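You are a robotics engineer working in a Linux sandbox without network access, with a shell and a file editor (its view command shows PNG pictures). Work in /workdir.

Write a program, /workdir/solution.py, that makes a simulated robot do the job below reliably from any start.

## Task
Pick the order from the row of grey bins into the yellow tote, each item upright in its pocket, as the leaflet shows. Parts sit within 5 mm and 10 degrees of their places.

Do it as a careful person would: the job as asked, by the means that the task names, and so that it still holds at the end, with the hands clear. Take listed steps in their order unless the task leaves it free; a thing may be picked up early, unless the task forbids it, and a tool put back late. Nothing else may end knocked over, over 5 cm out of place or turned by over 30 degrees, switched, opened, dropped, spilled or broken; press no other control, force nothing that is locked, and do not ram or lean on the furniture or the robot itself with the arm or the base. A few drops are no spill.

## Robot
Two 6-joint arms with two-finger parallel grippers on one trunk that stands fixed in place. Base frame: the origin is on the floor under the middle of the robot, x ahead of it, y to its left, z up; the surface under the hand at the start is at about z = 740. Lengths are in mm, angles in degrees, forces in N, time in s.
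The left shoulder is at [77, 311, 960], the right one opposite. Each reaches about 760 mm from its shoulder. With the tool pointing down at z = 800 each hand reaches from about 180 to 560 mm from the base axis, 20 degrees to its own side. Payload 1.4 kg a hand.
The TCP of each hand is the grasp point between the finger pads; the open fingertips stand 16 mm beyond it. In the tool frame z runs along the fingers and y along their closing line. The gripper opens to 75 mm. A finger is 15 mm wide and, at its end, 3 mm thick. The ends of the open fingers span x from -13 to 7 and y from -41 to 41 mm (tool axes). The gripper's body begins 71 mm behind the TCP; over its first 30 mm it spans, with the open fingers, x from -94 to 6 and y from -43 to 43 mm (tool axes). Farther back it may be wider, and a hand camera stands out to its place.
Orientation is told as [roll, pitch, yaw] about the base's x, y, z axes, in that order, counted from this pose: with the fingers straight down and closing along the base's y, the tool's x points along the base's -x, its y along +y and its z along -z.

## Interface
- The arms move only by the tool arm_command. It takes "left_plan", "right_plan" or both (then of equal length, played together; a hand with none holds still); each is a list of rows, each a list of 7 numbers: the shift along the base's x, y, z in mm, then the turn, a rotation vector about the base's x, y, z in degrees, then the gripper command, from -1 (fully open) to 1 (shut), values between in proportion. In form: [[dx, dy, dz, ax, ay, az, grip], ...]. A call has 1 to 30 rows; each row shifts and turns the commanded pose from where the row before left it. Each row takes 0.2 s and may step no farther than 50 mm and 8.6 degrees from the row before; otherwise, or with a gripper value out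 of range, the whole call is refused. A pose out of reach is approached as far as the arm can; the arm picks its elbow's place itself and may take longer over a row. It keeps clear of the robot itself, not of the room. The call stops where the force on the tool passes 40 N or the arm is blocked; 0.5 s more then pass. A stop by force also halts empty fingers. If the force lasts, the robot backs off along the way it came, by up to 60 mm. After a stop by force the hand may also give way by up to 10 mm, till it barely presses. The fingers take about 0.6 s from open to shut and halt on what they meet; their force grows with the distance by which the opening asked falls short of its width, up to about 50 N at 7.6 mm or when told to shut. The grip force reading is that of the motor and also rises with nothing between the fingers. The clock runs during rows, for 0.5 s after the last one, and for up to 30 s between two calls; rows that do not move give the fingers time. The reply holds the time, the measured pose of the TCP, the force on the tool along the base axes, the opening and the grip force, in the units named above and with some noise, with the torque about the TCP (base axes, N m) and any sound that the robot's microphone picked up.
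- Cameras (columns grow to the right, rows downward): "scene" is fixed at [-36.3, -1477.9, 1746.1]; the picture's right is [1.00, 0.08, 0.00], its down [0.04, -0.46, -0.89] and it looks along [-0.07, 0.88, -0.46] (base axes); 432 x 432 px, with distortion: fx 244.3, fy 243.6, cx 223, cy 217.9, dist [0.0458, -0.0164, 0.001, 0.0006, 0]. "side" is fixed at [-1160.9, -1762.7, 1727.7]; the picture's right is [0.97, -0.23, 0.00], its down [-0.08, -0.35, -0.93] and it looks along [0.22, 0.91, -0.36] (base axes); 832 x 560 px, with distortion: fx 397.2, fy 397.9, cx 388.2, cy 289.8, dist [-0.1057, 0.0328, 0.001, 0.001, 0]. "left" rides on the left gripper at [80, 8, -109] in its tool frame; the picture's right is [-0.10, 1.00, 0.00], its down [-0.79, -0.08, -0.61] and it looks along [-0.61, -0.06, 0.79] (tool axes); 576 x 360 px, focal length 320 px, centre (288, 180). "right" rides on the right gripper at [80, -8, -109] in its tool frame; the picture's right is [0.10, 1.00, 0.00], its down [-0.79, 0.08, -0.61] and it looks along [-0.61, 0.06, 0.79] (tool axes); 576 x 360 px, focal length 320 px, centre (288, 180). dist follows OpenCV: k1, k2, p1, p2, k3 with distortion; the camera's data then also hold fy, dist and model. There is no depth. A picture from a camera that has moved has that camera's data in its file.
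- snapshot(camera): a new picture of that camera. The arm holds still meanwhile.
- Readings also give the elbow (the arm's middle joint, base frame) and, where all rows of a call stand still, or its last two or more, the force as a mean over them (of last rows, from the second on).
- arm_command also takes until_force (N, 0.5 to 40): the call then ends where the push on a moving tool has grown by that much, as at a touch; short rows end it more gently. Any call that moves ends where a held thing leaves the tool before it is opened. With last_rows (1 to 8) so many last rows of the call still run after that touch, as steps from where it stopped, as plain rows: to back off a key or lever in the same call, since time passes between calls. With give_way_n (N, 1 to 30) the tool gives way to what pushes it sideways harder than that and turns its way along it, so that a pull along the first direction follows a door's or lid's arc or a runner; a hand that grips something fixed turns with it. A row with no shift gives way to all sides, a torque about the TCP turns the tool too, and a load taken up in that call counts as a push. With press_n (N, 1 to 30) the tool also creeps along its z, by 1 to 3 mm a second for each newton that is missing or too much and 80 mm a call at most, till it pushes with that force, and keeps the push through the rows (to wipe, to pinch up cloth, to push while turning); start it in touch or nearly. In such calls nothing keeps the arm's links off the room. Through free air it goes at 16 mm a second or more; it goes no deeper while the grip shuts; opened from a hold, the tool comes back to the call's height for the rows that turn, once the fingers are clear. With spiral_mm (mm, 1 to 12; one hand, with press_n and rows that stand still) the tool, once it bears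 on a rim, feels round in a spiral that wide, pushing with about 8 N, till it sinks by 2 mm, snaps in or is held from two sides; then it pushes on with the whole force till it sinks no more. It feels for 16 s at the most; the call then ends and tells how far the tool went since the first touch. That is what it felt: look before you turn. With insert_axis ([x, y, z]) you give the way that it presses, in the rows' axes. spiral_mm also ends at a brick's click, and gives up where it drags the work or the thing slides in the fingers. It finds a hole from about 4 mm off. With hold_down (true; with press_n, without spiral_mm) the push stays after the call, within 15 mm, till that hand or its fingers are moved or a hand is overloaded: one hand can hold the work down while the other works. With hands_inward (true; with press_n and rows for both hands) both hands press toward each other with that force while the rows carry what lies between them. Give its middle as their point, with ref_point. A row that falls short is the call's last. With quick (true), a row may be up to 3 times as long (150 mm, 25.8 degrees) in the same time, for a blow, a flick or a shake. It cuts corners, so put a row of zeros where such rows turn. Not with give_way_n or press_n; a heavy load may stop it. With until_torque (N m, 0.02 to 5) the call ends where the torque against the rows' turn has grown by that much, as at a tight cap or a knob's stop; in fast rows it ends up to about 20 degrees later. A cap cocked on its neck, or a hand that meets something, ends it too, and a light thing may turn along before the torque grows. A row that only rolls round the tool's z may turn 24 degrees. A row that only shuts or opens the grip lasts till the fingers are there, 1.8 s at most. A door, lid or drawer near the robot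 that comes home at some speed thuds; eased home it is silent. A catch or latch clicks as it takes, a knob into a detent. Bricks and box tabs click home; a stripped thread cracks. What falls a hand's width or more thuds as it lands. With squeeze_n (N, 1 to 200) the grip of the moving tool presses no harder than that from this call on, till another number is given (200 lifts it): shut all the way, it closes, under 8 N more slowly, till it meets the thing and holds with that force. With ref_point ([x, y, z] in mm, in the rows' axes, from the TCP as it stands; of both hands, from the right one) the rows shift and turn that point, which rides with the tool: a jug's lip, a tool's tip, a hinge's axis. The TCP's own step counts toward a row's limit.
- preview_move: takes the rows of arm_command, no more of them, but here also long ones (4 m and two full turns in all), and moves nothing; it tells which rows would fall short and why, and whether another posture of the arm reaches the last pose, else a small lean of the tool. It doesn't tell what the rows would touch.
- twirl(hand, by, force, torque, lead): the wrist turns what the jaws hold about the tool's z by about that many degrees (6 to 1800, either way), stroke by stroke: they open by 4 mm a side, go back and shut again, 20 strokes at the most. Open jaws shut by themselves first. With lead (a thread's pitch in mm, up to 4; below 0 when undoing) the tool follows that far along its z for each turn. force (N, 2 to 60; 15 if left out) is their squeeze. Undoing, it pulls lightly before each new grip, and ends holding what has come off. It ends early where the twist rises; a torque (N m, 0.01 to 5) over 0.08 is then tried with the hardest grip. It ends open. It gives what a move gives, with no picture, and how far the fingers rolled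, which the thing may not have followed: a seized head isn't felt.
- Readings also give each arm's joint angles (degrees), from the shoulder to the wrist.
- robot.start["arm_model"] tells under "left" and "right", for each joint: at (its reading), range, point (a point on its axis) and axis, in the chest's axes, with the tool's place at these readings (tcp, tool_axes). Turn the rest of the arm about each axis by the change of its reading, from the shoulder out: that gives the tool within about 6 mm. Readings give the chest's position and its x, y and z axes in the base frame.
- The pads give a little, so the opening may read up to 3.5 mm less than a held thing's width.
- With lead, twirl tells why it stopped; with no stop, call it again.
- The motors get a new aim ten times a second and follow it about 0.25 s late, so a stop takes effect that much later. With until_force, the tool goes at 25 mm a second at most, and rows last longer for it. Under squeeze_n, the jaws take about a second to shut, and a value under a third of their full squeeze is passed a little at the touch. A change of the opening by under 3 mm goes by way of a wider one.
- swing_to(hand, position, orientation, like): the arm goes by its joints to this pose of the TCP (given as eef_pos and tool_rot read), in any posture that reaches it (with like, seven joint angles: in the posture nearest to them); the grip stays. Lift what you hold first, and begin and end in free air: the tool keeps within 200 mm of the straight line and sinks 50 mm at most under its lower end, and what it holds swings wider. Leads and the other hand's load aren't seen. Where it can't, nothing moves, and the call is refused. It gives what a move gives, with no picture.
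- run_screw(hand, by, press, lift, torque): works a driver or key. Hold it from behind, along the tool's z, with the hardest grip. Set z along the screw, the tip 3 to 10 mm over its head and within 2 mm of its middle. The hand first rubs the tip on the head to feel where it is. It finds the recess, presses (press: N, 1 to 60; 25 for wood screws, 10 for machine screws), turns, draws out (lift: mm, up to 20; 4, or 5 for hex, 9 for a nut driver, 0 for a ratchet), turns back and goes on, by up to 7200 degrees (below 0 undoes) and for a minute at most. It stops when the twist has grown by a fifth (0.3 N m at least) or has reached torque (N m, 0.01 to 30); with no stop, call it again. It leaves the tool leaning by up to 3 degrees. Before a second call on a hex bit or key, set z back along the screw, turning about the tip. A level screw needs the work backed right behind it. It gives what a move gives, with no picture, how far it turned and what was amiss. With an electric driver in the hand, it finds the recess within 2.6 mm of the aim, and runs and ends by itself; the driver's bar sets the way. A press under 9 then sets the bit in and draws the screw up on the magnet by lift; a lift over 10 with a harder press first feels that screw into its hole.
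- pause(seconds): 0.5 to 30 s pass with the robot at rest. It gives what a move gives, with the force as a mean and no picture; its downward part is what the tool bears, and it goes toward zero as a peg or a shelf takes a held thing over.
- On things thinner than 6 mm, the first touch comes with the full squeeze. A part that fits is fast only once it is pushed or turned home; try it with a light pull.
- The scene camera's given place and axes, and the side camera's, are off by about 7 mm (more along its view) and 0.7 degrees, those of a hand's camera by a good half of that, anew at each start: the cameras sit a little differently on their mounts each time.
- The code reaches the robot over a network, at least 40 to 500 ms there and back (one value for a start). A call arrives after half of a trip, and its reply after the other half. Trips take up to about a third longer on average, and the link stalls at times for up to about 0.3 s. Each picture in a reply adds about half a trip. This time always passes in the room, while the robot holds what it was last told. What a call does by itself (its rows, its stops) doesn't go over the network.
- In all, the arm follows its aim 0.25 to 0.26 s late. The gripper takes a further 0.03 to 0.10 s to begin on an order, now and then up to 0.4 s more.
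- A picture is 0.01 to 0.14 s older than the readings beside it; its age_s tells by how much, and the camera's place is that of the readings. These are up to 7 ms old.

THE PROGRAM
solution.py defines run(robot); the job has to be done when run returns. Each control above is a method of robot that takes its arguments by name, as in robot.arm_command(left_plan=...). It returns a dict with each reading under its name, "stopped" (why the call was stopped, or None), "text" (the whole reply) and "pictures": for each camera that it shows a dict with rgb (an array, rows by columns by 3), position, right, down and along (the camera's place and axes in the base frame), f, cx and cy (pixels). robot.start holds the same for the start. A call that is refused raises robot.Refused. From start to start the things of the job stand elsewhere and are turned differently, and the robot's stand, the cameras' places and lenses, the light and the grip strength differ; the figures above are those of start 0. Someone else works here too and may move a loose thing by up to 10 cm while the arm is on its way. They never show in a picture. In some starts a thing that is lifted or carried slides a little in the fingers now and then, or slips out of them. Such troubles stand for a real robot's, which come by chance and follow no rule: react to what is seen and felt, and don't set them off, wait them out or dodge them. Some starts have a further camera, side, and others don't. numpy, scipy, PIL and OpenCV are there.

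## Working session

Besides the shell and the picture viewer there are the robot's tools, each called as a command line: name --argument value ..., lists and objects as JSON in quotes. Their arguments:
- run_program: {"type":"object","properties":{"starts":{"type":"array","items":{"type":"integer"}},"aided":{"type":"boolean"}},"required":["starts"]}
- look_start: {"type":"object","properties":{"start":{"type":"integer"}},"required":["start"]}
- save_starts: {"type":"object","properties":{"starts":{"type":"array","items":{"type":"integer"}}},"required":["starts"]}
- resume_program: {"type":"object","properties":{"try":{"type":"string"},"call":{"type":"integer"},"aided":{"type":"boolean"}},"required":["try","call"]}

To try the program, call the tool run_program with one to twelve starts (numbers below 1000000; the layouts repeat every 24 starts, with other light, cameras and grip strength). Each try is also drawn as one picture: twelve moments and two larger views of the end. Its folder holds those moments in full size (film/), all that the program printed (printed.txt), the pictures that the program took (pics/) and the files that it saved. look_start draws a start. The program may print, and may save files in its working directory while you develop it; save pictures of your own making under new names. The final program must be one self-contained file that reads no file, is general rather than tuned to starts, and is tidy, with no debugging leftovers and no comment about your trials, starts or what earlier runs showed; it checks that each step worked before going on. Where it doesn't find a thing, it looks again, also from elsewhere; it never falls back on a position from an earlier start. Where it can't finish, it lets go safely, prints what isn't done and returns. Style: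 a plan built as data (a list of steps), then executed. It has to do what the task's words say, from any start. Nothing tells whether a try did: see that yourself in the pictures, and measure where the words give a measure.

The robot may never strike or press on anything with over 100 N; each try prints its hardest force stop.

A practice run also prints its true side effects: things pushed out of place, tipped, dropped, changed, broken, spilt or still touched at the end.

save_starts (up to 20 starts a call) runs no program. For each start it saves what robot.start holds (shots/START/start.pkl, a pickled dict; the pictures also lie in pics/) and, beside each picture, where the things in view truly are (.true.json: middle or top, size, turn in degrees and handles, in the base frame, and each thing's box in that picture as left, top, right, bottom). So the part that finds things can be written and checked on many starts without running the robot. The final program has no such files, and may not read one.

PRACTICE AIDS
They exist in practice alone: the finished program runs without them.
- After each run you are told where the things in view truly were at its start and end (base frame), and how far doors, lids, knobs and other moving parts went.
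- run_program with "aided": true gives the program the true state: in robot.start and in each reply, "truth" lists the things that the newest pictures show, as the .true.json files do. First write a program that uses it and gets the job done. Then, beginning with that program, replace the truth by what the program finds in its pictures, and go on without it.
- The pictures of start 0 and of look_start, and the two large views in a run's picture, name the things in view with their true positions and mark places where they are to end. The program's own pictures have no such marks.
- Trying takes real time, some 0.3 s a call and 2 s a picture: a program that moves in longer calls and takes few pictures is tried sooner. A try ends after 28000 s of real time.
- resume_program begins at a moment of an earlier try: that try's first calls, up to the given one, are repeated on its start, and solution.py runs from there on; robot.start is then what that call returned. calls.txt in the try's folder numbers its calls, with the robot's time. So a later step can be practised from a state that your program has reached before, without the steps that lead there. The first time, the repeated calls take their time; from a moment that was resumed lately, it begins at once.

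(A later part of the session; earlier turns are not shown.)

```bash
cd /workdir; cat > montage.py <<'E'
import sys, cv2, numpy as np
def montage(paths, out, cols=2, scale=1.0):
    ims=[cv2.imread(p) for p in paths]
    ims=[cv2.resize(i,None,fx=scale,fy=scale,interpolation=cv2.INTER_CUBIC) for i in ims]
    h=max(i.shape[0] for i in ims); w=max(i.shape[1] for i in ims)
    rows=(len(ims)+cols-1)//cols
    M=np.zeros((rows*h,cols*w,3),np.uint8)
    for k,i in enumerate(ims):
        i=i.copy()
        cv2.putText(i,paths[k][-28:],(3,12),0,0.4,(0,255,255),1)
        M[k//cols*h:k//cols*h+i.shape[0],k%cols*w:k%cols*w+i.shape[1]]=i
    cv2.imwrite(out,M)
if __name__=='__main__':
    montage(sys.argv[4:],sys.argv[1],int(sys.argv[2]),float(sys.argv[3]))
E
mkdir -p tmp
python3 montage.py tmp/m1.png 2 1 shots/{0,1,2,3}/pics/000_{right,left}.png
python3 montage.py tmp/m2.png 2 1 shots/{4,5,6,7}/pics/000_{right,left}.png
python3 - <<'E'
import json,glob
for s in range(12):
    T={}
    for f in glob.glob(f'/workdir/shots/{s}/pics/*.true.json'):
        for t in json.load(open(f))['things']:
            T[(t['name'],tuple(t['centre']))]=t
    print('---',s, len(glob.glob(f'/workdir/shots/{s}/pics/*.true.json')))
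    for k in sorted(T,key=lambda k:(k[0])):
        t=T[k]; print('  ',t['name'],t['centre'],t['size'],t['yaw'],t['foot_top_z'], {a:b for a,b in t.items() if a not in('name','centre','size','yaw','foot_top_z','box','tilt')} or '')
E
```

```text
--- 0 4
   crayon box [316.0, -231.0, 790.0] [52.0, 28.0, 92.0] 10.0 [744.0, 836.0] 
   crayon box [391.0, -429.0, 786.0] [52.0, 28.0, 92.0] -121.0 [740.0, 832.0] 
   fairy light box [413.0, 207.0, 789.0] [44.0, 44.0, 90.0] 111.0 [744.0, 834.0] 
   fairy light box [334.0, 103.0, 789.0] [44.0, 44.0, 90.0] -95.0 [744.0, 834.0] 
   first pick bin [361.0, 405.0, 772.0] [194.0, 144.0, 65.0] -94.0 [740.0, 805.0] 
   fourth pick bin [365.0, -304.0, 772.0] [194.0, 144.0, 65.0] -83.0 [740.0, 805.0] 
   liquorice tin [327.0, -117.0, 787.0] [44.0, 44.0, 86.0] -135.0 [744.0, 830.0] 
   mint tin [326.0, -31.0, 787.0] [44.0, 44.0, 86.0] -96.0 [744.0, 830.0] 
   mint tin [565.0, -242.0, 783.0] [44.0, 44.0, 86.0] -82.0 [740.0, 826.0] 
   mint tin [401.0, -114.0, 787.0] [44.0, 44.0, 86.0] -22.0 [744.0, 830.0] 
   order tote [610.0, 66.0, 762.0] [359.0, 186.0, 44.0] -83.0 [740.0, 784.0] 
   third pick bin [361.0, -71.0, 772.0] [194.0, 144.0, 65.0] -88.0 [740.0, 805.0] 
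   vitamin jar [564.0, 345.0, 783.0] [44.0, 44.0, 86.0] -173.0 [740.0, 826.0] 
   vitamin jar [347.0, 346.0, 787.0] [44.0, 44.0, 86.0] 60.0 [744.0, 830.0] 
   vitamin jar [546.0, 427.0, 783.0] [44.0, 44.0, 86.0] -144.0 [740.0, 826.0] 
   zinc jar [329.0, 448.0, 787.0] [44.0, 44.0, 86.0] -73.0 [744.0, 830.0] 
--- 1 4
   chalk box [461.0, -245.0, 786.0] [50.0, 26.0, 84.0] -86.0 [744.0, 828.0] 
   crayon box [431.0, -133.0, 790.0] [52.0, 28.0, 92.0] 146.0 [744.0, 836.0] 
   crayon box [361.0, -330.0, 786.0] [52.0, 28.0, 92.0] 176.0 [740.0, 832.0] 
   fairy light box [413.0, 347.0, 789.0] [44.0, 44.0, 90.0] -168.0 [744.0, 834.0] 
   fairy light box [368.0, 260.0, 789.0] [44.0, 44.0, 90.0] 48.0 [744.0, 834.0] 
   first pick bin [432.0, 521.0, 772.0] [194.0, 144.0, 65.0] -71.0 [740.0, 805.0] 
   fourth pick bin [428.0, -200.0, 772.0] [194.0, 144.0, 65.0] -90.0 [740.0, 805.0] 
   mint tin [432.0, 58.0, 787.0] [44.0, 44.0, 86.0] -100.0 [744.0, 830.0] 
   mint tin [673.0, -179.0, 783.0] [44.0, 44.0, 86.0] -41.0 [740.0, 826.0] 
   mint tin [501.0, 54.0, 787.0] [44.0, 44.0, 86.0] -45.0 [744.0, 830.0] 
   order tote [667.0, 143.0, 762.0] [359.0, 186.0, 44.0] -89.0 [740.0, 784.0] 
   second pick bin [402.0, 292.0, 772.0] [194.0, 144.0, 65.0] -88.0 [740.0, 805.0] 
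   vitamin jar [457.0, 464.0, 787.0] [44.0, 44.0, 86.0] -33.0 [744.0, 830.0] 
   vitamin jar [466.0, 567.0, 787.0] [44.0, 44.0, 86.0] -31.0 [744.0, 830.0] 
   vitamin jar [710.0, 453.0, 783.0] [44.0, 44.0, 86.0] 122.0 [740.0, 826.0] 
   zinc jar [386.0, 549.0, 787.0] [44.0, 44.0, 86.0] -51.0 [744.0, 830.0] 
--- 2 4
   chalk box [461.0, -445.0, 786.0] [50.0, 26.0, 84.0] -86.0 [744.0, 828.0] 
   crayon box [464.0, -553.0, 786.0] [52.0, 28.0, 92.0] -15.0 [740.0, 832.0] 
   crayon box [375.0, -533.0, 786.0] [52.0, 28.0, 92.0] -171.0 [740.0, 832.0] 
   fairy light box [454.0, 113.0, 789.0] [44.0, 44.0, 90.0] 131.0 [744.0, 834.0] 
   fairy light box [401.0, 31.0, 789.0] [44.0, 44.0, 90.0] 178.0 [744.0, 834.0] 
   first pick bin [408.0, 284.0, 772.0] [194.0, 144.0, 65.0] -89.0 [740.0, 805.0] 
   fourth pick bin [428.0, -400.0, 772.0] [194.0, 144.0, 65.0] -90.0 [740.0, 805.0] 
   liquorice tin [388.0, -207.0, 787.0] [44.0, 44.0, 86.0] -132.0 [744.0, 830.0] 
   mint tin [383.0, -121.0, 787.0] [44.0, 44.0, 86.0] -93.0 [744.0, 830.0] 
   mint tin [601.0, -336.0, 783.0] [44.0, 44.0, 86.0] 23.0 [740.0, 826.0] 
   mint tin [465.0, -140.0, 787.0] [44.0, 44.0, 86.0] 157.0 [744.0, 830.0] 
   order tote [626.0, -44.0, 762.0] [359.0, 186.0, 44.0] -90.0 [740.0, 784.0] 
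   vitamin jar [417.0, 231.0, 787.0] [44.0, 44.0, 86.0] 33.0 [744.0, 830.0] 
   vitamin jar [602.0, 225.0, 783.0] [44.0, 44.0, 86.0] 3.0 [740.0, 826.0] 
   vitamin jar [442.0, 327.0, 787.0] [44.0, 44.0, 86.0] -132.0 [744.0, 830.0] 
   zinc jar [373.0, 324.0, 787.0] [44.0, 44.0, 86.0] -69.0 [744.0, 830.0] 
--- 3 4
   bulb box [408.0, 214.0, 783.0] [42.0, 42.0, 78.0] -86.0 [744.0, 822.0] 
   chalk box [414.0, -238.0, 786.0] [50.0, 26.0, 84.0] -90.0 [744.0, 828.0] 
   crayon box [346.0, -180.0, 790.0] [52.0, 28.0, 92.0] 147.0 [744.0, 836.0] 
   fairy light box [398.0, 314.0, 789.0] [44.0, 44.0, 90.0] 175.0 [744.0, 834.0] 
   fairy light box [340.0, 209.0, 789.0] [44.0, 44.0, 90.0] -89.0 [744.0, 834.0] 
   fourth pick bin [384.0, -192.0, 772.0] [194.0, 144.0, 65.0] -94.0 [740.0, 805.0] 
   liquorice tin [350.0, -12.0, 787.0] [44.0, 44.0, 86.0] -132.0 [744.0, 830.0] 
   mint tin [340.0, 97.0, 787.0] [44.0, 44.0, 86.0] 169.0 [744.0, 830.0] 
   mint tin [509.0, -101.0, 783.0] [44.0, 44.0, 86.0] 72.0 [740.0, 826.0] 
   mint tin [422.0, 73.0, 787.0] [44.0, 44.0, 86.0] 64.0 [744.0, 830.0] 
   order tote [576.0, 164.0, 762.0] [359.0, 186.0, 44.0] -92.0 [740.0, 784.0] 
   second pick bin [373.0, 256.0, 772.0] [194.0, 144.0, 65.0] -88.0 [740.0, 805.0] 
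   third pick bin [381.0, 36.0, 772.0] [194.0, 144.0, 65.0] -85.0 [740.0, 805.0] 
   vitamin jar [601.0, 409.0, 783.0] [44.0, 44.0, 86.0] -1.0 [740.0, 826.0] 
   vitamin jar [414.0, 475.0, 787.0] [44.0, 44.0, 86.0] -132.0 [744.0, 830.0] 
   vitamin jar [584.0, 514.0, 783.0] [44.0, 44.0, 86.0] 55.0 [740.0, 826.0] 
--- 4 4
   crayon box [351.0, -365.0, 790.0] [52.0, 28.0, 92.0] -98.0 [744.0, 836.0] 
   crayon box [265.0, -453.0, 790.0] [52.0, 28.0, 92.0] -90.0 [744.0, 836.0] 
   fairy light box [288.0, 95.0, 789.0] [44.0, 44.0, 90.0] -69.0 [744.0, 834.0] 
   fairy light box [468.0, 302.0, 785.0] [44.0, 44.0, 90.0] 107.0 [740.0, 830.0] 
   first pick bin [328.0, 340.0, 772.0] [194.0, 144.0, 65.0] -90.0 [740.0, 805.0] 
   fourth pick bin [318.0, -398.0, 772.0] [194.0, 144.0, 65.0] -90.0 [740.0, 805.0] 
   liquorice tin [280.0, -169.0, 787.0] [44.0, 44.0, 86.0] -143.0 [744.0, 830.0] 
   mint tin [290.0, -84.0, 787.0] [44.0, 44.0, 86.0] -103.0 [744.0, 830.0] 
   mint tin [347.0, -174.0, 787.0] [44.0, 44.0, 86.0] -130.0 [744.0, 830.0] 
   mint tin [543.0, -300.0, 783.0] [44.0, 44.0, 86.0] -174.0 [740.0, 826.0] 
   order tote [531.0, -45.0, 762.0] [359.0, 186.0, 44.0] 84.0 [740.0, 784.0] 
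   third pick bin [319.0, -127.0, 772.0] [194.0, 144.0, 65.0] -96.0 [740.0, 805.0] 
   vitamin jar [446.0, 206.0, 783.0] [44.0, 44.0, 86.0] 69.0 [740.0, 826.0] 
   vitamin jar [549.0, 391.0, 783.0] [44.0, 44.0, 86.0] 115.0 [740.0, 826.0] 
   vitamin jar [566.0, 198.0, 783.0] [44.0, 44.0, 86.0] 122.0 [740.0, 826.0] 
   zinc jar [293.0, 381.0, 787.0] [44.0, 44.0, 86.0] -70.0 [744.0, 830.0] 
--- 5 4
   crayon box [386.0, -503.0, 786.0] [52.0, 28.0, 92.0] 69.0 [740.0, 832.0] 
   crayon box [515.0, -273.0, 786.0] [52.0, 28.0, 92.0] 145.0 [740.0, 832.0] 
   fairy light box [533.0, 237.0, 785.0] [44.0, 44.0, 90.0] -173.0 [740.0, 830.0] 
   fairy light box [339.0, 96.0, 789.0] [44.0, 44.0, 90.0] 160.0 [744.0, 834.0] 
   first pick bin [358.0, 327.0, 772.0] [194.0, 144.0, 65.0] -94.0 [740.0, 805.0] 
   fourth pick bin [378.0, -350.0, 772.0] [194.0, 144.0, 65.0] -90.0 [740.0, 805.0] 
   liquorice tin [339.0, -147.0, 787.0] [44.0, 44.0, 86.0] -136.0 [744.0, 830.0] 
   mint tin [338.0, -61.0, 787.0] [44.0, 44.0, 86.0] -97.0 [744.0, 830.0] 
   mint tin [415.0, -136.0, 787.0] [44.0, 44.0, 86.0] 138.0 [744.0, 830.0] 
   mint tin [407.0, -60.0, 787.0] [44.0, 44.0, 86.0] -41.0 [744.0, 830.0] 
   order tote [597.0, -34.0, 762.0] [359.0, 186.0, 44.0] -82.0 [740.0, 784.0] 
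   third pick bin [373.0, -101.0, 772.0] [194.0, 144.0, 65.0] -89.0 [740.0, 805.0] 
   vitamin jar [389.0, 280.0, 787.0] [44.0, 44.0, 86.0] -89.0 [744.0, 830.0] 
   vitamin jar [321.0, 285.0, 787.0] [44.0, 44.0, 86.0] -97.0 [744.0, 830.0] 
   vitamin jar [525.0, 446.0, 783.0] [44.0, 44.0, 86.0] -145.0 [740.0, 826.0] 
   zinc jar [326.0, 370.0, 787.0] [44.0, 44.0, 86.0] -74.0 [744.0, 830.0] 
--- 6 4
   chalk box [451.0, -439.0, 786.0] [50.0, 26.0, 84.0] -89.0 [744.0, 828.0] 
   crayon box [407.0, -576.0, 786.0] [52.0, 28.0, 92.0] -18.0 [740.0, 832.0] 
   crayon box [449.0, -370.0, 790.0] [52.0, 28.0, 92.0] -70.0 [744.0, 836.0] 
   fairy light box [425.0, 113.0, 789.0] [44.0, 44.0, 90.0] -175.0 [744.0, 834.0] 
   fairy light box [660.0, 208.0, 785.0] [44.0, 44.0, 90.0] 130.0 [740.0, 830.0] 
   first pick bin [428.0, 290.0, 772.0] [194.0, 144.0, 65.0] -90.0 [740.0, 805.0] 
   fourth pick bin [421.0, -393.0, 772.0] [194.0, 144.0, 65.0] -93.0 [740.0, 805.0] 
   liquorice tin [385.0, -210.0, 787.0] [44.0, 44.0, 86.0] -144.0 [744.0, 830.0] 
   mint tin [675.0, -346.0, 783.0] [44.0, 44.0, 86.0] 50.0 [740.0, 826.0] 
   mint tin [554.0, -287.0, 783.0] [44.0, 44.0, 86.0] 66.0 [740.0, 826.0] 
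   mint tin [463.0, -231.0, 787.0] [44.0, 44.0, 86.0] -151.0 [744.0, 830.0] 
   order tote [661.0, -34.0, 762.0] [359.0, 186.0, 44.0] -91.0 [740.0, 784.0] 
   vitamin jar [460.0, 283.0, 787.0] [44.0, 44.0, 86.0] -93.0 [744.0, 830.0] 
   vitamin jar [331.0, 230.0, 783.0] [44.0, 44.0, 86.0] 68.0 [740.0, 826.0] 
   vitamin jar [564.0, 364.0, 783.0] [44.0, 44.0, 86.0] 157.0 [740.0, 826.0] 
   zinc jar [394.0, 331.0, 787.0] [44.0, 44.0, 86.0] -70.0 [744.0, 830.0] 
--- 7 4
   crayon box [608.0, -121.0, 786.0] [52.0, 28.0, 92.0] -4.0 [740.0, 832.0] 
   crayon box [521.0, -433.0, 786.0] [52.0, 28.0, 92.0] 61.0 [740.0, 832.0] 
   fairy light box [456.0, 241.0, 789.0] [44.0, 44.0, 90.0] -180.0 [744.0, 834.0] 
   fairy light box [397.0, 169.0, 789.0] [44.0, 44.0, 90.0] -90.0 [744.0, 834.0] 
   first pick bin [428.0, 440.0, 772.0] [194.0, 144.0, 65.0] -90.0 [740.0, 805.0] 
   fourth pick bin [428.0, -250.0, 772.0] [194.0, 144.0, 65.0] -90.0 [740.0, 805.0] 
   liquorice tin [366.0, -50.0, 787.0] [44.0, 44.0, 86.0] -139.0 [744.0, 830.0] 
   mint tin [371.0, 36.0, 787.0] [44.0, 44.0, 86.0] -100.0 [744.0, 830.0] 
   mint tin [434.0, -51.0, 787.0] [44.0, 44.0, 86.0] -127.0 [744.0, 830.0] 
   mint tin [440.0, 33.0, 787.0] [44.0, 44.0, 86.0] -44.0 [744.0, 830.0] 
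   order tote [651.0, 92.0, 762.0] [359.0, 186.0, 44.0] -89.0 [740.0, 784.0] 
   third pick bin [403.0, -6.0, 772.0] [194.0, 144.0, 65.0] -92.0 [740.0, 805.0] 
   vitamin jar [575.0, 514.0, 783.0] [44.0, 44.0, 86.0] -158.0 [740.0, 826.0] 
   vitamin jar [332.0, 368.0, 783.0] [44.0, 44.0, 86.0] -65.0 [740.0, 826.0] 
   vitamin jar [668.0, 373.0, 783.0] [44.0, 44.0, 86.0] -76.0 [740.0, 826.0] 
   zinc jar [393.0, 481.0, 787.0] [44.0, 44.0, 86.0] -70.0 [744.0, 830.0] 
--- 8 4
   chalk box [489.0, -372.0, 786.0] [50.0, 26.0, 84.0] -91.0 [744.0, 828.0] 
   crayon box [415.0, -379.0, 790.0] [52.0, 28.0, 92.0] -92.0 [744.0, 836.0] 
   crayon box [651.0, -296.0, 786.0] [52.0, 28.0, 92.0] -9.0 [740.0, 832.0] 
   fairy light box [492.0, 198.0, 789.0] [44.0, 44.0, 90.0] 75.0 [744.0, 834.0] 
   fairy light box [443.0, 111.0, 789.0] [44.0, 44.0, 90.0] -97.0 [744.0, 834.0] 
   fourth pick bin [460.0, -325.0, 772.0] [194.0, 144.0, 65.0] -95.0 [740.0, 805.0] 
   liquorice tin [414.0, -110.0, 787.0] [44.0, 44.0, 86.0] -138.0 [744.0, 830.0] 
   mint tin [415.0, -10.0, 787.0] [44.0, 44.0, 86.0] -88.0 [744.0, 830.0] 
   mint tin [481.0, -110.0, 787.0] [44.0, 44.0, 86.0] -126.0 [744.0, 830.0] 
   mint tin [486.0, -25.0, 787.0] [44.0, 44.0, 86.0] -43.0 [744.0, 830.0] 
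   order tote [714.0, 25.0, 762.0] [359.0, 186.0, 44.0] -84.0 [740.0, 784.0] 
   third pick bin [450.0, -65.0, 772.0] [194.0, 144.0, 65.0] -91.0 [740.0, 805.0] 
   vitamin jar [508.0, 438.0, 787.0] [44.0, 44.0, 86.0] -59.0 [744.0, 830.0] 
   vitamin jar [453.0, 338.0, 787.0] [44.0, 44.0, 86.0] 123.0 [744.0, 830.0] 
   vitamin jar [679.0, 361.0, 783.0] [44.0, 44.0, 86.0] 78.0 [740.0, 826.0] 
   zinc jar [428.0, 425.0, 787.0] [44.0, 44.0, 86.0] -69.0 [744.0, 830.0] 
--- 9 4
   bulb box [442.0, 194.0, 783.0] [42.0, 42.0, 78.0] -85.0 [744.0, 822.0] 
   crayon box [425.0, -215.0, 790.0] [52.0, 28.0, 92.0] -66.0 [744.0, 836.0] 
   crayon box [555.0, -128.0, 786.0] [52.0, 28.0, 92.0] 46.0 [740.0, 832.0] 
   fairy light box [576.0, 367.0, 785.0] [44.0, 44.0, 90.0] 45.0 [740.0, 830.0] 
   fairy light box [374.0, 288.0, 789.0] [44.0, 44.0, 90.0] 53.0 [744.0, 834.0] 
   fourth pick bin [415.0, -268.0, 772.0] [194.0, 144.0, 65.0] -98.0 [740.0, 805.0] 
   liquorice tin [401.0, -66.0, 787.0] [44.0, 44.0, 86.0] -137.0 [744.0, 830.0] 
   mint tin [394.0, 26.0, 787.0] [44.0, 44.0, 86.0] -30.0 [744.0, 830.0] 
   mint tin [469.0, -65.0, 787.0] [44.0, 44.0, 86.0] -124.0 [744.0, 830.0] 
   mint tin [471.0, 20.0, 787.0] [44.0, 44.0, 86.0] -42.0 [744.0, 830.0] 
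   order tote [629.0, 108.0, 762.0] [359.0, 186.0, 44.0] -88.0 [740.0, 784.0] 
   second pick bin [406.0, 235.0, 772.0] [194.0, 144.0, 65.0] -86.0 [740.0, 805.0] 
   third pick bin [436.0, -21.0, 772.0] [194.0, 144.0, 65.0] -90.0 [740.0, 805.0] 
   vitamin jar [466.0, 451.0, 787.0] [44.0, 44.0, 86.0] -74.0 [744.0, 830.0] 
   vitamin jar [393.0, 409.0, 787.0] [44.0, 44.0, 86.0] 168.0 [744.0, 830.0] 
   vitamin jar [658.0, 385.0, 783.0] [44.0, 44.0, 86.0] 96.0 [740.0, 826.0] 
--- 10 4
   crayon box [378.0, -293.0, 790.0] [52.0, 28.0, 92.0] -150.0 [744.0, 836.0] 
   crayon box [553.0, -311.0, 786.0] [52.0, 28.0, 92.0] -10.0 [740.0, 832.0] 
   fairy light box [379.0, 158.0, 789.0] [44.0, 44.0, 90.0] -125.0 [744.0, 834.0] 
   fairy light box [341.0, 61.0, 789.0] [44.0, 44.0, 90.0] -89.0 [744.0, 834.0] 
   first pick bin [391.0, 350.0, 772.0] [194.0, 144.0, 65.0] -110.0 [740.0, 805.0] 
   fourth pick bin [361.0, -345.0, 772.0] [194.0, 144.0, 65.0] -89.0 [740.0, 805.0] 
   liquorice tin [354.0, -164.0, 787.0] [44.0, 44.0, 86.0] -136.0 [744.0, 830.0] 
   mint tin [292.0, -39.0, 783.0] [44.0, 44.0, 86.0] 170.0 [740.0, 826.0] 
   mint tin [422.0, -161.0, 787.0] [44.0, 44.0, 86.0] -124.0 [744.0, 830.0] 
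   mint tin [676.0, -229.0, 783.0] [44.0, 44.0, 86.0] 169.0 [740.0, 826.0] 
   order tote [595.0, 23.0, 762.0] [359.0, 186.0, 44.0] 92.0 [740.0, 784.0] 
   third pick bin [389.0, -118.0, 772.0] [194.0, 144.0, 65.0] -89.0 [740.0, 805.0] 
   vitamin jar [403.0, 271.0, 787.0] [44.0, 44.0, 86.0] -39.0 [744.0, 830.0] 
   vitamin jar [659.0, 260.0, 783.0] [44.0, 44.0, 86.0] -87.0 [740.0, 826.0] 
   vitamin jar [511.0, 399.0, 783.0] [44.0, 44.0, 86.0] 96.0 [740.0, 826.0] 
   zinc jar [373.0, 400.0, 787.0] [44.0, 44.0, 86.0] -90.0 [744.0, 830.0] 
--- 11 4
   chalk box [396.0, -394.0, 786.0] [50.0, 26.0, 84.0] -81.0 [744.0, 828.0] 
   crayon box [614.0, -286.0, 786.0] [52.0, 28.0, 92.0] 137.0 [740.0, 832.0] 
   crayon box [401.0, -462.0, 786.0] [52.0, 28.0, 92.0] 5.0 [740.0, 832.0] 
   fairy light box [390.0, 136.0, 789.0] [44.0, 44.0, 90.0] -58.0 [744.0, 834.0] 
   fairy light box [343.0, 64.0, 789.0] [44.0, 44.0, 90.0] -90.0 [744.0, 834.0] 
   first pick bin [362.0, 347.0, 772.0] [194.0, 144.0, 65.0] -97.0 [740.0, 805.0] 
   fourth pick bin [359.0, -353.0, 772.0] [194.0, 144.0, 65.0] -85.0 [740.0, 805.0] 
   liquorice tin [337.0, -157.0, 787.0] [44.0, 44.0, 86.0] -141.0 [744.0, 830.0] 
   mint tin [345.0, -71.0, 787.0] [44.0, 44.0, 86.0] -102.0 [744.0, 830.0] 
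   mint tin [405.0, -177.0, 787.0] [44.0, 44.0, 86.0] -3.0 [744.0, 830.0] 
   mint tin [533.0, -239.0, 783.0] [44.0, 44.0, 86.0] 66.0 [740.0, 826.0] 
   order tote [612.0, -3.0, 762.0] [359.0, 186.0, 44.0] -95.0 [740.0, 784.0] 
   vitamin jar [568.0, 268.0, 783.0] [44.0, 44.0, 86.0] -17.0 [740.0, 826.0] 
   vitamin jar [481.0, 274.0, 783.0] [44.0, 44.0, 86.0] 27.0 [740.0, 826.0] 
   vitamin jar [335.0, 320.0, 787.0] [44.0, 44.0, 86.0] 12.0 [744.0, 830.0] 
   zinc jar [333.0, 392.0, 787.0] [44.0, 44.0, 86.0] -77.0 [744.0, 830.0] 
```

View /workdir/tmp/m1.png

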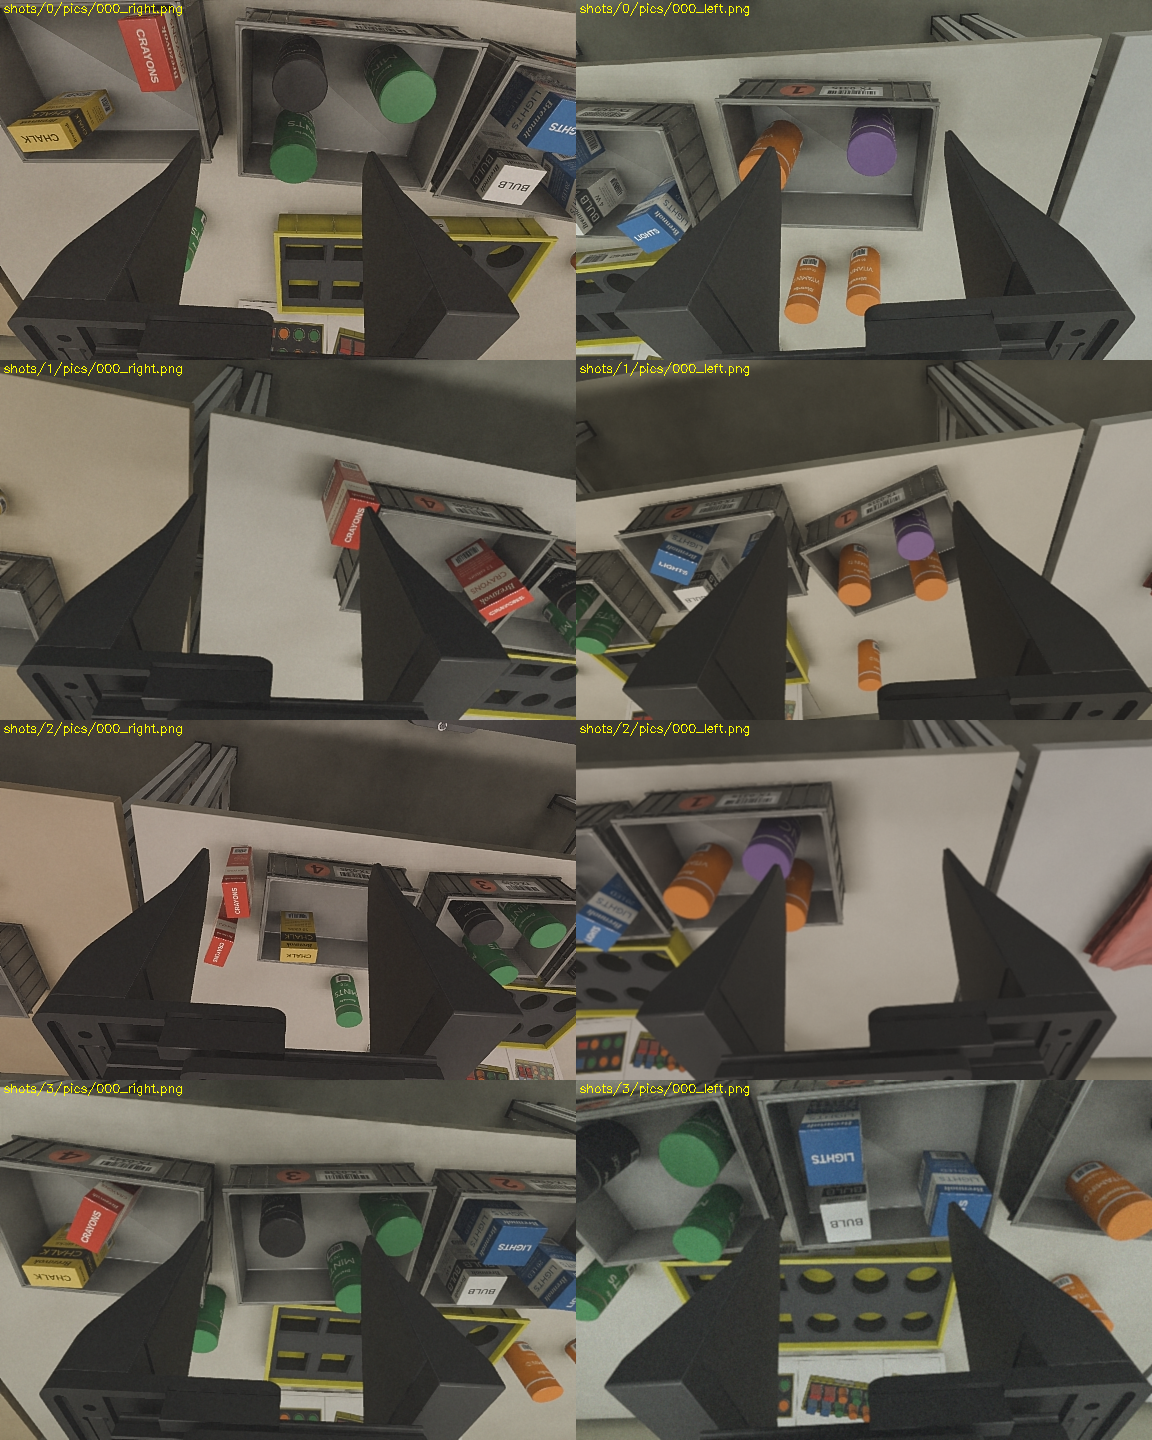

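```bash
cd /workdir; cat > solution.py <<'E'
import numpy as np, pickle
from scipy.spatial.transform import Rotation as Rot
def pose(r,h):
    return np.array(r[h+'_eef_pos'],float), Rot.from_euler('xyz',r[h+'_tool_rot'],degrees=True)
def run(robot):
    r=robot.start
    cmd={h:pose(r,h) for h in('left','right')}
    def go(h,p,rpy,g=-1):
        p0,R0=cmd[h]; R1=Rot.from_euler('xyz',rpy,degrees=True)
        d=np.array(p)-p0; w=(R1*R0.inv()).as_rotvec(degrees=True)
        n=int(max(1,np.ceil(np.linalg.norm(d)/40),np.ceil(np.linalg.norm(w)/7)))
        rows=[[*(d/n),*(w/n),g]]*n+[[0,0,0,0,0,0,g]]*2
        rows=[[float(x) for x in a] for a in rows]
        o=robot.arm_command(**{h+'_plan':rows})
        cmd[h]=(np.array(p,float),R1)
        print(o['text'],list(o['pictures']), list(o.keys()))
        return o
    go('right',[420,-60,1000],[0,-10,0]); robot.snapshot(camera='right')
    go('right',[560,-20,980],[0,-20,0]); robot.snapshot(camera='right')
    go('right',[620,20,920],[0,-35,0]); robot.snapshot(camera='right')
    go('right',[640,60,900],[0,-40,0]); o=robot.snapshot(camera='right'); print(o['text'],o.keys())
    go('right',[600,60,960],[0,0,0]); robot.snapshot(camera='right')
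    go('right',[600,60,1000],[0,20,0]); robot.snapshot(camera='right')
E
```

```text
(no output)
```

run_program --starts '[0]' --aided true

```text
start 0: the program ran to its end; ended at 10 s after 12 calls; force stops 0; side effects: none; picture: runs/003_start0/film.png
truly, at the start (base frame, mm): order tote middle [610.0, 66.0, 762.0], turned -83.0 degrees; mint tin middle [326.0, -31.0, 787.0], turned -96.0 degrees; mint tin middle [565.0, -242.0, 783.0], turned -82.0 degrees; vitamin jar middle [564.0, 345.0, 783.0], turned -173.0 degrees; crayon box middle [316.0, -231.0, 790.0], turned 10.0 degrees; crayon box middle [391.0, -429.0, 786.0], turned -121.0 degrees; vitamin jar middle [347.0, 346.0, 787.0], turned 60.0 degrees; vitamin jar middle [546.0, 427.0, 783.0], turned -144.0 degrees; mint tin middle [401.0, -114.0, 787.0], turned -22.0 degrees; fairy light box middle [413.0, 207.0, 789.0], turned 111.0 degrees; fairy light box middle [334.0, 103.0, 789.0], turned -95.0 degrees; liquorice tin middle [327.0, -117.0, 787.0], turned -135.0 degrees; zinc jar middle [329.0, 448.0, 787.0], turned -73.0 degrees; third pick bin middle [361.0, -71.0, 772.0], turned -88.0 degrees; first pick bin middle [361.0, 405.0, 772.0], turned -94.0 degrees; fourth pick bin middle [365.0, -304.0, 772.0], turned -83.0 degrees
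truly, at the end (base frame, mm): order tote middle [610.0, 66.0, 762.0], turned -83.0 degrees; mint tin middle [326.0, -31.0, 787.0], turned -96.0 degrees; mint tin middle [565.0, -242.0, 783.0], turned -82.0 degrees; vitamin jar middle [564.0, 345.0, 783.0], turned -173.0 degrees; crayon box middle [316.0, -231.0, 790.0], turned 10.0 degrees; crayon box middle [391.0, -429.0, 786.0], turned -121.0 degrees; vitamin jar middle [347.0, 346.0, 787.0], turned 60.0 degrees; vitamin jar middle [546.0, 427.0, 783.0], turned -144.0 degrees; mint tin middle [401.0, -114.0, 787.0], turned -22.0 degrees; fairy light box middle [413.0, 207.0, 789.0], turned 111.0 degrees; fairy light box middle [334.0, 103.0, 789.0], turned -95.0 degrees; zinc jar middle [329.0, 448.0, 787.0], turned -73.0 degrees; bulb box middle [401.0, 101.0, 783.0], turned -93.0 degrees; third pick bin middle [361.0, -71.0, 772.0], turned -88.0 degrees; first pick bin middle [361.0, 405.0, 772.0], turned -94.0 degrees; second pick bin middle [372.0, 146.0, 772.0], turned -94.0 degrees
.1, 72.2, 90.4, -33.1]
left_elbow: [94.8, 323.0, 1222.9]
right_eef_pos: [508.1, 23.0, 930.8]
right_tool_rot: [1.0, -27.6, 0.0]
right_wrist_force: [-5.1, -3.3, -0.8]
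right_moment: [0.01, -0.07, -0.01]
right_width: 75.0
right_finger_force: 0.0
right_joint angles: [38.0, 62.1, 0.0, 22.4, 72.5, 105.7, 34.5]
right_elbow: [260.2, -144.0, 1083.9]
right hand out of reach, approached as far as the arm can: row 1 (row 1: the arm can't take that pose from this posture; short by 3.0 mm and 2.0 degrees)
right joints allow a turn about the tool's z of: [80.0, 0.0]
chest position: [0.1, 0.1, 959.9]
chest axes: [[1.0, 0.0, 0.0], [0.0, 1.0, 0.0], [0.0, 0.0, 1.0]] [] ['stopped', 'text', 'clock', 'left_eef_pos', 'left_tool_rot', 'left_wrist_force', 'left_moment', 'left_width', 'left_finger_force', 'left_joint angles', 'left_elbow', 'right_eef_pos', 'right_tool_rot', 'right_wrist_force', 'right_moment', 'right_width', 'right_finger_force', 'right_joint angles', 'right_elbow', 'right hand out of reach, approached as far as the arm can', "right joints allow a turn about the tool's z of", 'chest position', 'chest axes', 'truth', 'pictures']
clock: 9.3
left_eef_pos: [260.2, 462.2, 964.8]
left_tool_rot: [0.3, 0.3, 0.3]
left_wrist_force: [0.7, -0.1, -0.3]
left_moment: [-0.03, -0.02, 0.01]
left_width: 75.0
left_finger_force: 0.0
left_joint angles: [-33.3, 4.8, 0.0, 103.1, 72.2, 90.4, -33.1]
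left_elbow: [94.8, 323.0, 1222.9]
right_eef_pos: [505.6, 21.0, 926.0]
right_tool_rot: [0.1, -26.6, 0.4]
right_wrist_force: [-4.2, -2.5, -0.6]
right_moment: [0.01, -0.04, 0.01]
right_width: 75.0
right_finger_force: 0.0
right_joint angles: [38.0, 62.6, 0.0, 22.4, 73.3, 105.8, 34.5]
right_elbow: [259.9, -144.0, 1082.2]
right hand out of reach, approached as far as the arm can: row 1 (row 1: the arm can't take that pose from this posture; short by 14.0 mm and 7.0 degrees)
right joints allow a turn about the tool's z of: [80.0, 0.0]
chest position: [0.1, 0.1, 959.9]
chest axes: [[1.0, 0.0, 0.0], [0.0, 1.0, 0.0], [0.0, 0.0, 1.0]] [] ['stopped', 'text', 'clock', 'left_eef_pos', 'left_tool_rot', 'left_wrist_force', 'left_moment', 'left_width', 'left_finger_force', 'left_joint angles', 'left_elbow', 'right_eef_pos', 'right_tool_rot', 'right_wrist_force', 'right_moment', 'right_width', 'right_finger_force', 'right_joint angles', 'right_elbow', 'right hand out of reach, approached as far as the arm can', "right joints allow a turn about the tool's z of", 'chest position', 'chest axes', 'truth', 'pictures']
```

save_starts --starts '[12,13,14,15,16,17,18,19,20,21,22,23]'

```text
shots/12: start.pkl, pics/000_scene.true.json, pics/000_right.true.json, pics/000_left.true.json, pics/000_side.true.json
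shots/13: start.pkl, pics/000_scene.true.json, pics/000_right.true.json, pics/000_left.true.json, pics/000_side.true.json
shots/14: start.pkl, pics/000_scene.true.json, pics/000_right.true.json, pics/000_left.true.json, pics/000_side.true.json
shots/15: start.pkl, pics/000_scene.true.json, pics/000_right.true.json, pics/000_left.true.json, pics/000_side.true.json
shots/16: start.pkl, pics/000_scene.true.json, pics/000_right.true.json, pics/000_left.true.json, pics/000_side.true.json
shots/17: start.pkl, pics/000_scene.true.json, pics/000_right.true.json, pics/000_left.true.json, pics/000_side.true.json
shots/18: start.pkl, pics/000_scene.true.json, pics/000_right.true.json, pics/000_left.true.json, pics/000_side.true.json
shots/19: start.pkl, pics/000_scene.true.json, pics/000_right.true.json, pics/000_left.true.json, pics/000_side.true.json
shots/20: start.pkl, pics/000_scene.true.json, pics/000_right.true.json, pics/000_left.true.json, pics/000_side.true.json
shots/21: start.pkl, pics/000_scene.true.json, pics/000_right.true.json, pics/000_left.true.json, pics/000_side.true.json
shots/22: start.pkl, pics/000_scene.true.json, pics/000_right.true.json, pics/000_left.true.json, pics/000_side.true.json
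shots/23: start.pkl, pics/000_scene.true.json, pics/000_right.true.json, pics/000_left.true.json, pics/000_side.true.json
```

```bash
cd /workdir; ls -R runs/003_start0; cat runs/003_start0/calls.txt | cut -c1-200; grep -E "right_eef|right_tool|right_joint|reach|clock:" runs/003_start0/printed.txt | cut -c1-200 | grep -v stopped; python3 montage.py tmp/m1.png 2 1.3 runs/003_start0/pics/*right.png
```

```text
runs/003_start0:
calls.txt
film
film.png
pics
printed.txt
solution.py

runs/003_start0/film:
00_0s.png
01_0s.png
02_0s.png
03_5s.png
04_5s.png
05_5s.png
06_5s.png
07_5s.png
08_5s.png
09_10s.png
10_10s.png
11_10s.png

runs/003_start0/pics:
000_left.json
000_left.png
000_right.json
000_right.png
000_scene.json
000_scene.png
000_side.json
000_side.png
002_right.json
002_right.png
004_right.json
004_right.png
007_right.json
007_right.png
009_right.json
009_right.png
011_right.json
011_right.png
013_right.json
013_right.png
1 1.9 s arm_command
2 2.0 s snapshot
3 3.2 s arm_command
4 3.4 s snapshot
5 5.2 s arm_command
6 5.4 s snapshot
7 7.0 s arm_command
8 7.2 s snapshot
9 8.2 s arm_command
10 8.3 s snapshot
11 9.3 s arm_command
12 9.5 s snapshot
clock: 1.9
right_eef_pos: [427.5, -53.8, 998.3]
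right_tool_rot: [1.7, -12.0, 0.0]
right_joint angles: [32.7, 41.6, 0.0, 42.4, 85.0, 95.0, 32.1]
clock: 3.2
right_eef_pos: [441.6, -47.4, 996.5]
right_tool_rot: [2.3, -14.0, -0.4]
right_joint angles: [32.6, 44.3, 0.0, 38.3, 84.5, 95.6, 32.1]
right hand out of reach, approached as far as the arm can: row 1 (row 1: joint 4 at its end (1 is at the shoulder); short by 27.0 mm and 1.0 degrees)
clock: 5.2
right_eef_pos: [488.7, -18.0, 935.7]
right_tool_rot: [0.4, -25.7, 0.0]
right_joint angles: [35.4, 45.3, 0.0, 52.2, 60.9, 104.2, 32.5]
clock: 7.0
right_eef_pos: [511.8, 22.8, 919.0]
right_tool_rot: [0.7, -31.2, -0.1]
right_joint angles: [38.5, 54.0, 0.0, 41.7, 58.6, 108.2, 34.2]
clock: 8.2
right_eef_pos: [508.1, 23.0, 930.8]
right_tool_rot: [1.0, -27.6, 0.0]
right_joint angles: [38.0, 62.1, 0.0, 22.4, 72.5, 105.7, 34.5]
right hand out of reach, approached as far as the arm can: row 1 (row 1: the arm can't take that pose from this posture; short by 3.0 mm and 2.0 degrees)
clock: 9.3
right_eef_pos: [505.6, 21.0, 926.0]
right_tool_rot: [0.1, -26.6, 0.4]
right_joint angles: [38.0, 62.6, 0.0, 22.4, 73.3, 105.8, 34.5]
right hand out of reach, approached as far as the arm can: row 1 (row 1: the arm can't take that pose from this posture; short by 14.0 mm and 7.0 degrees)
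```

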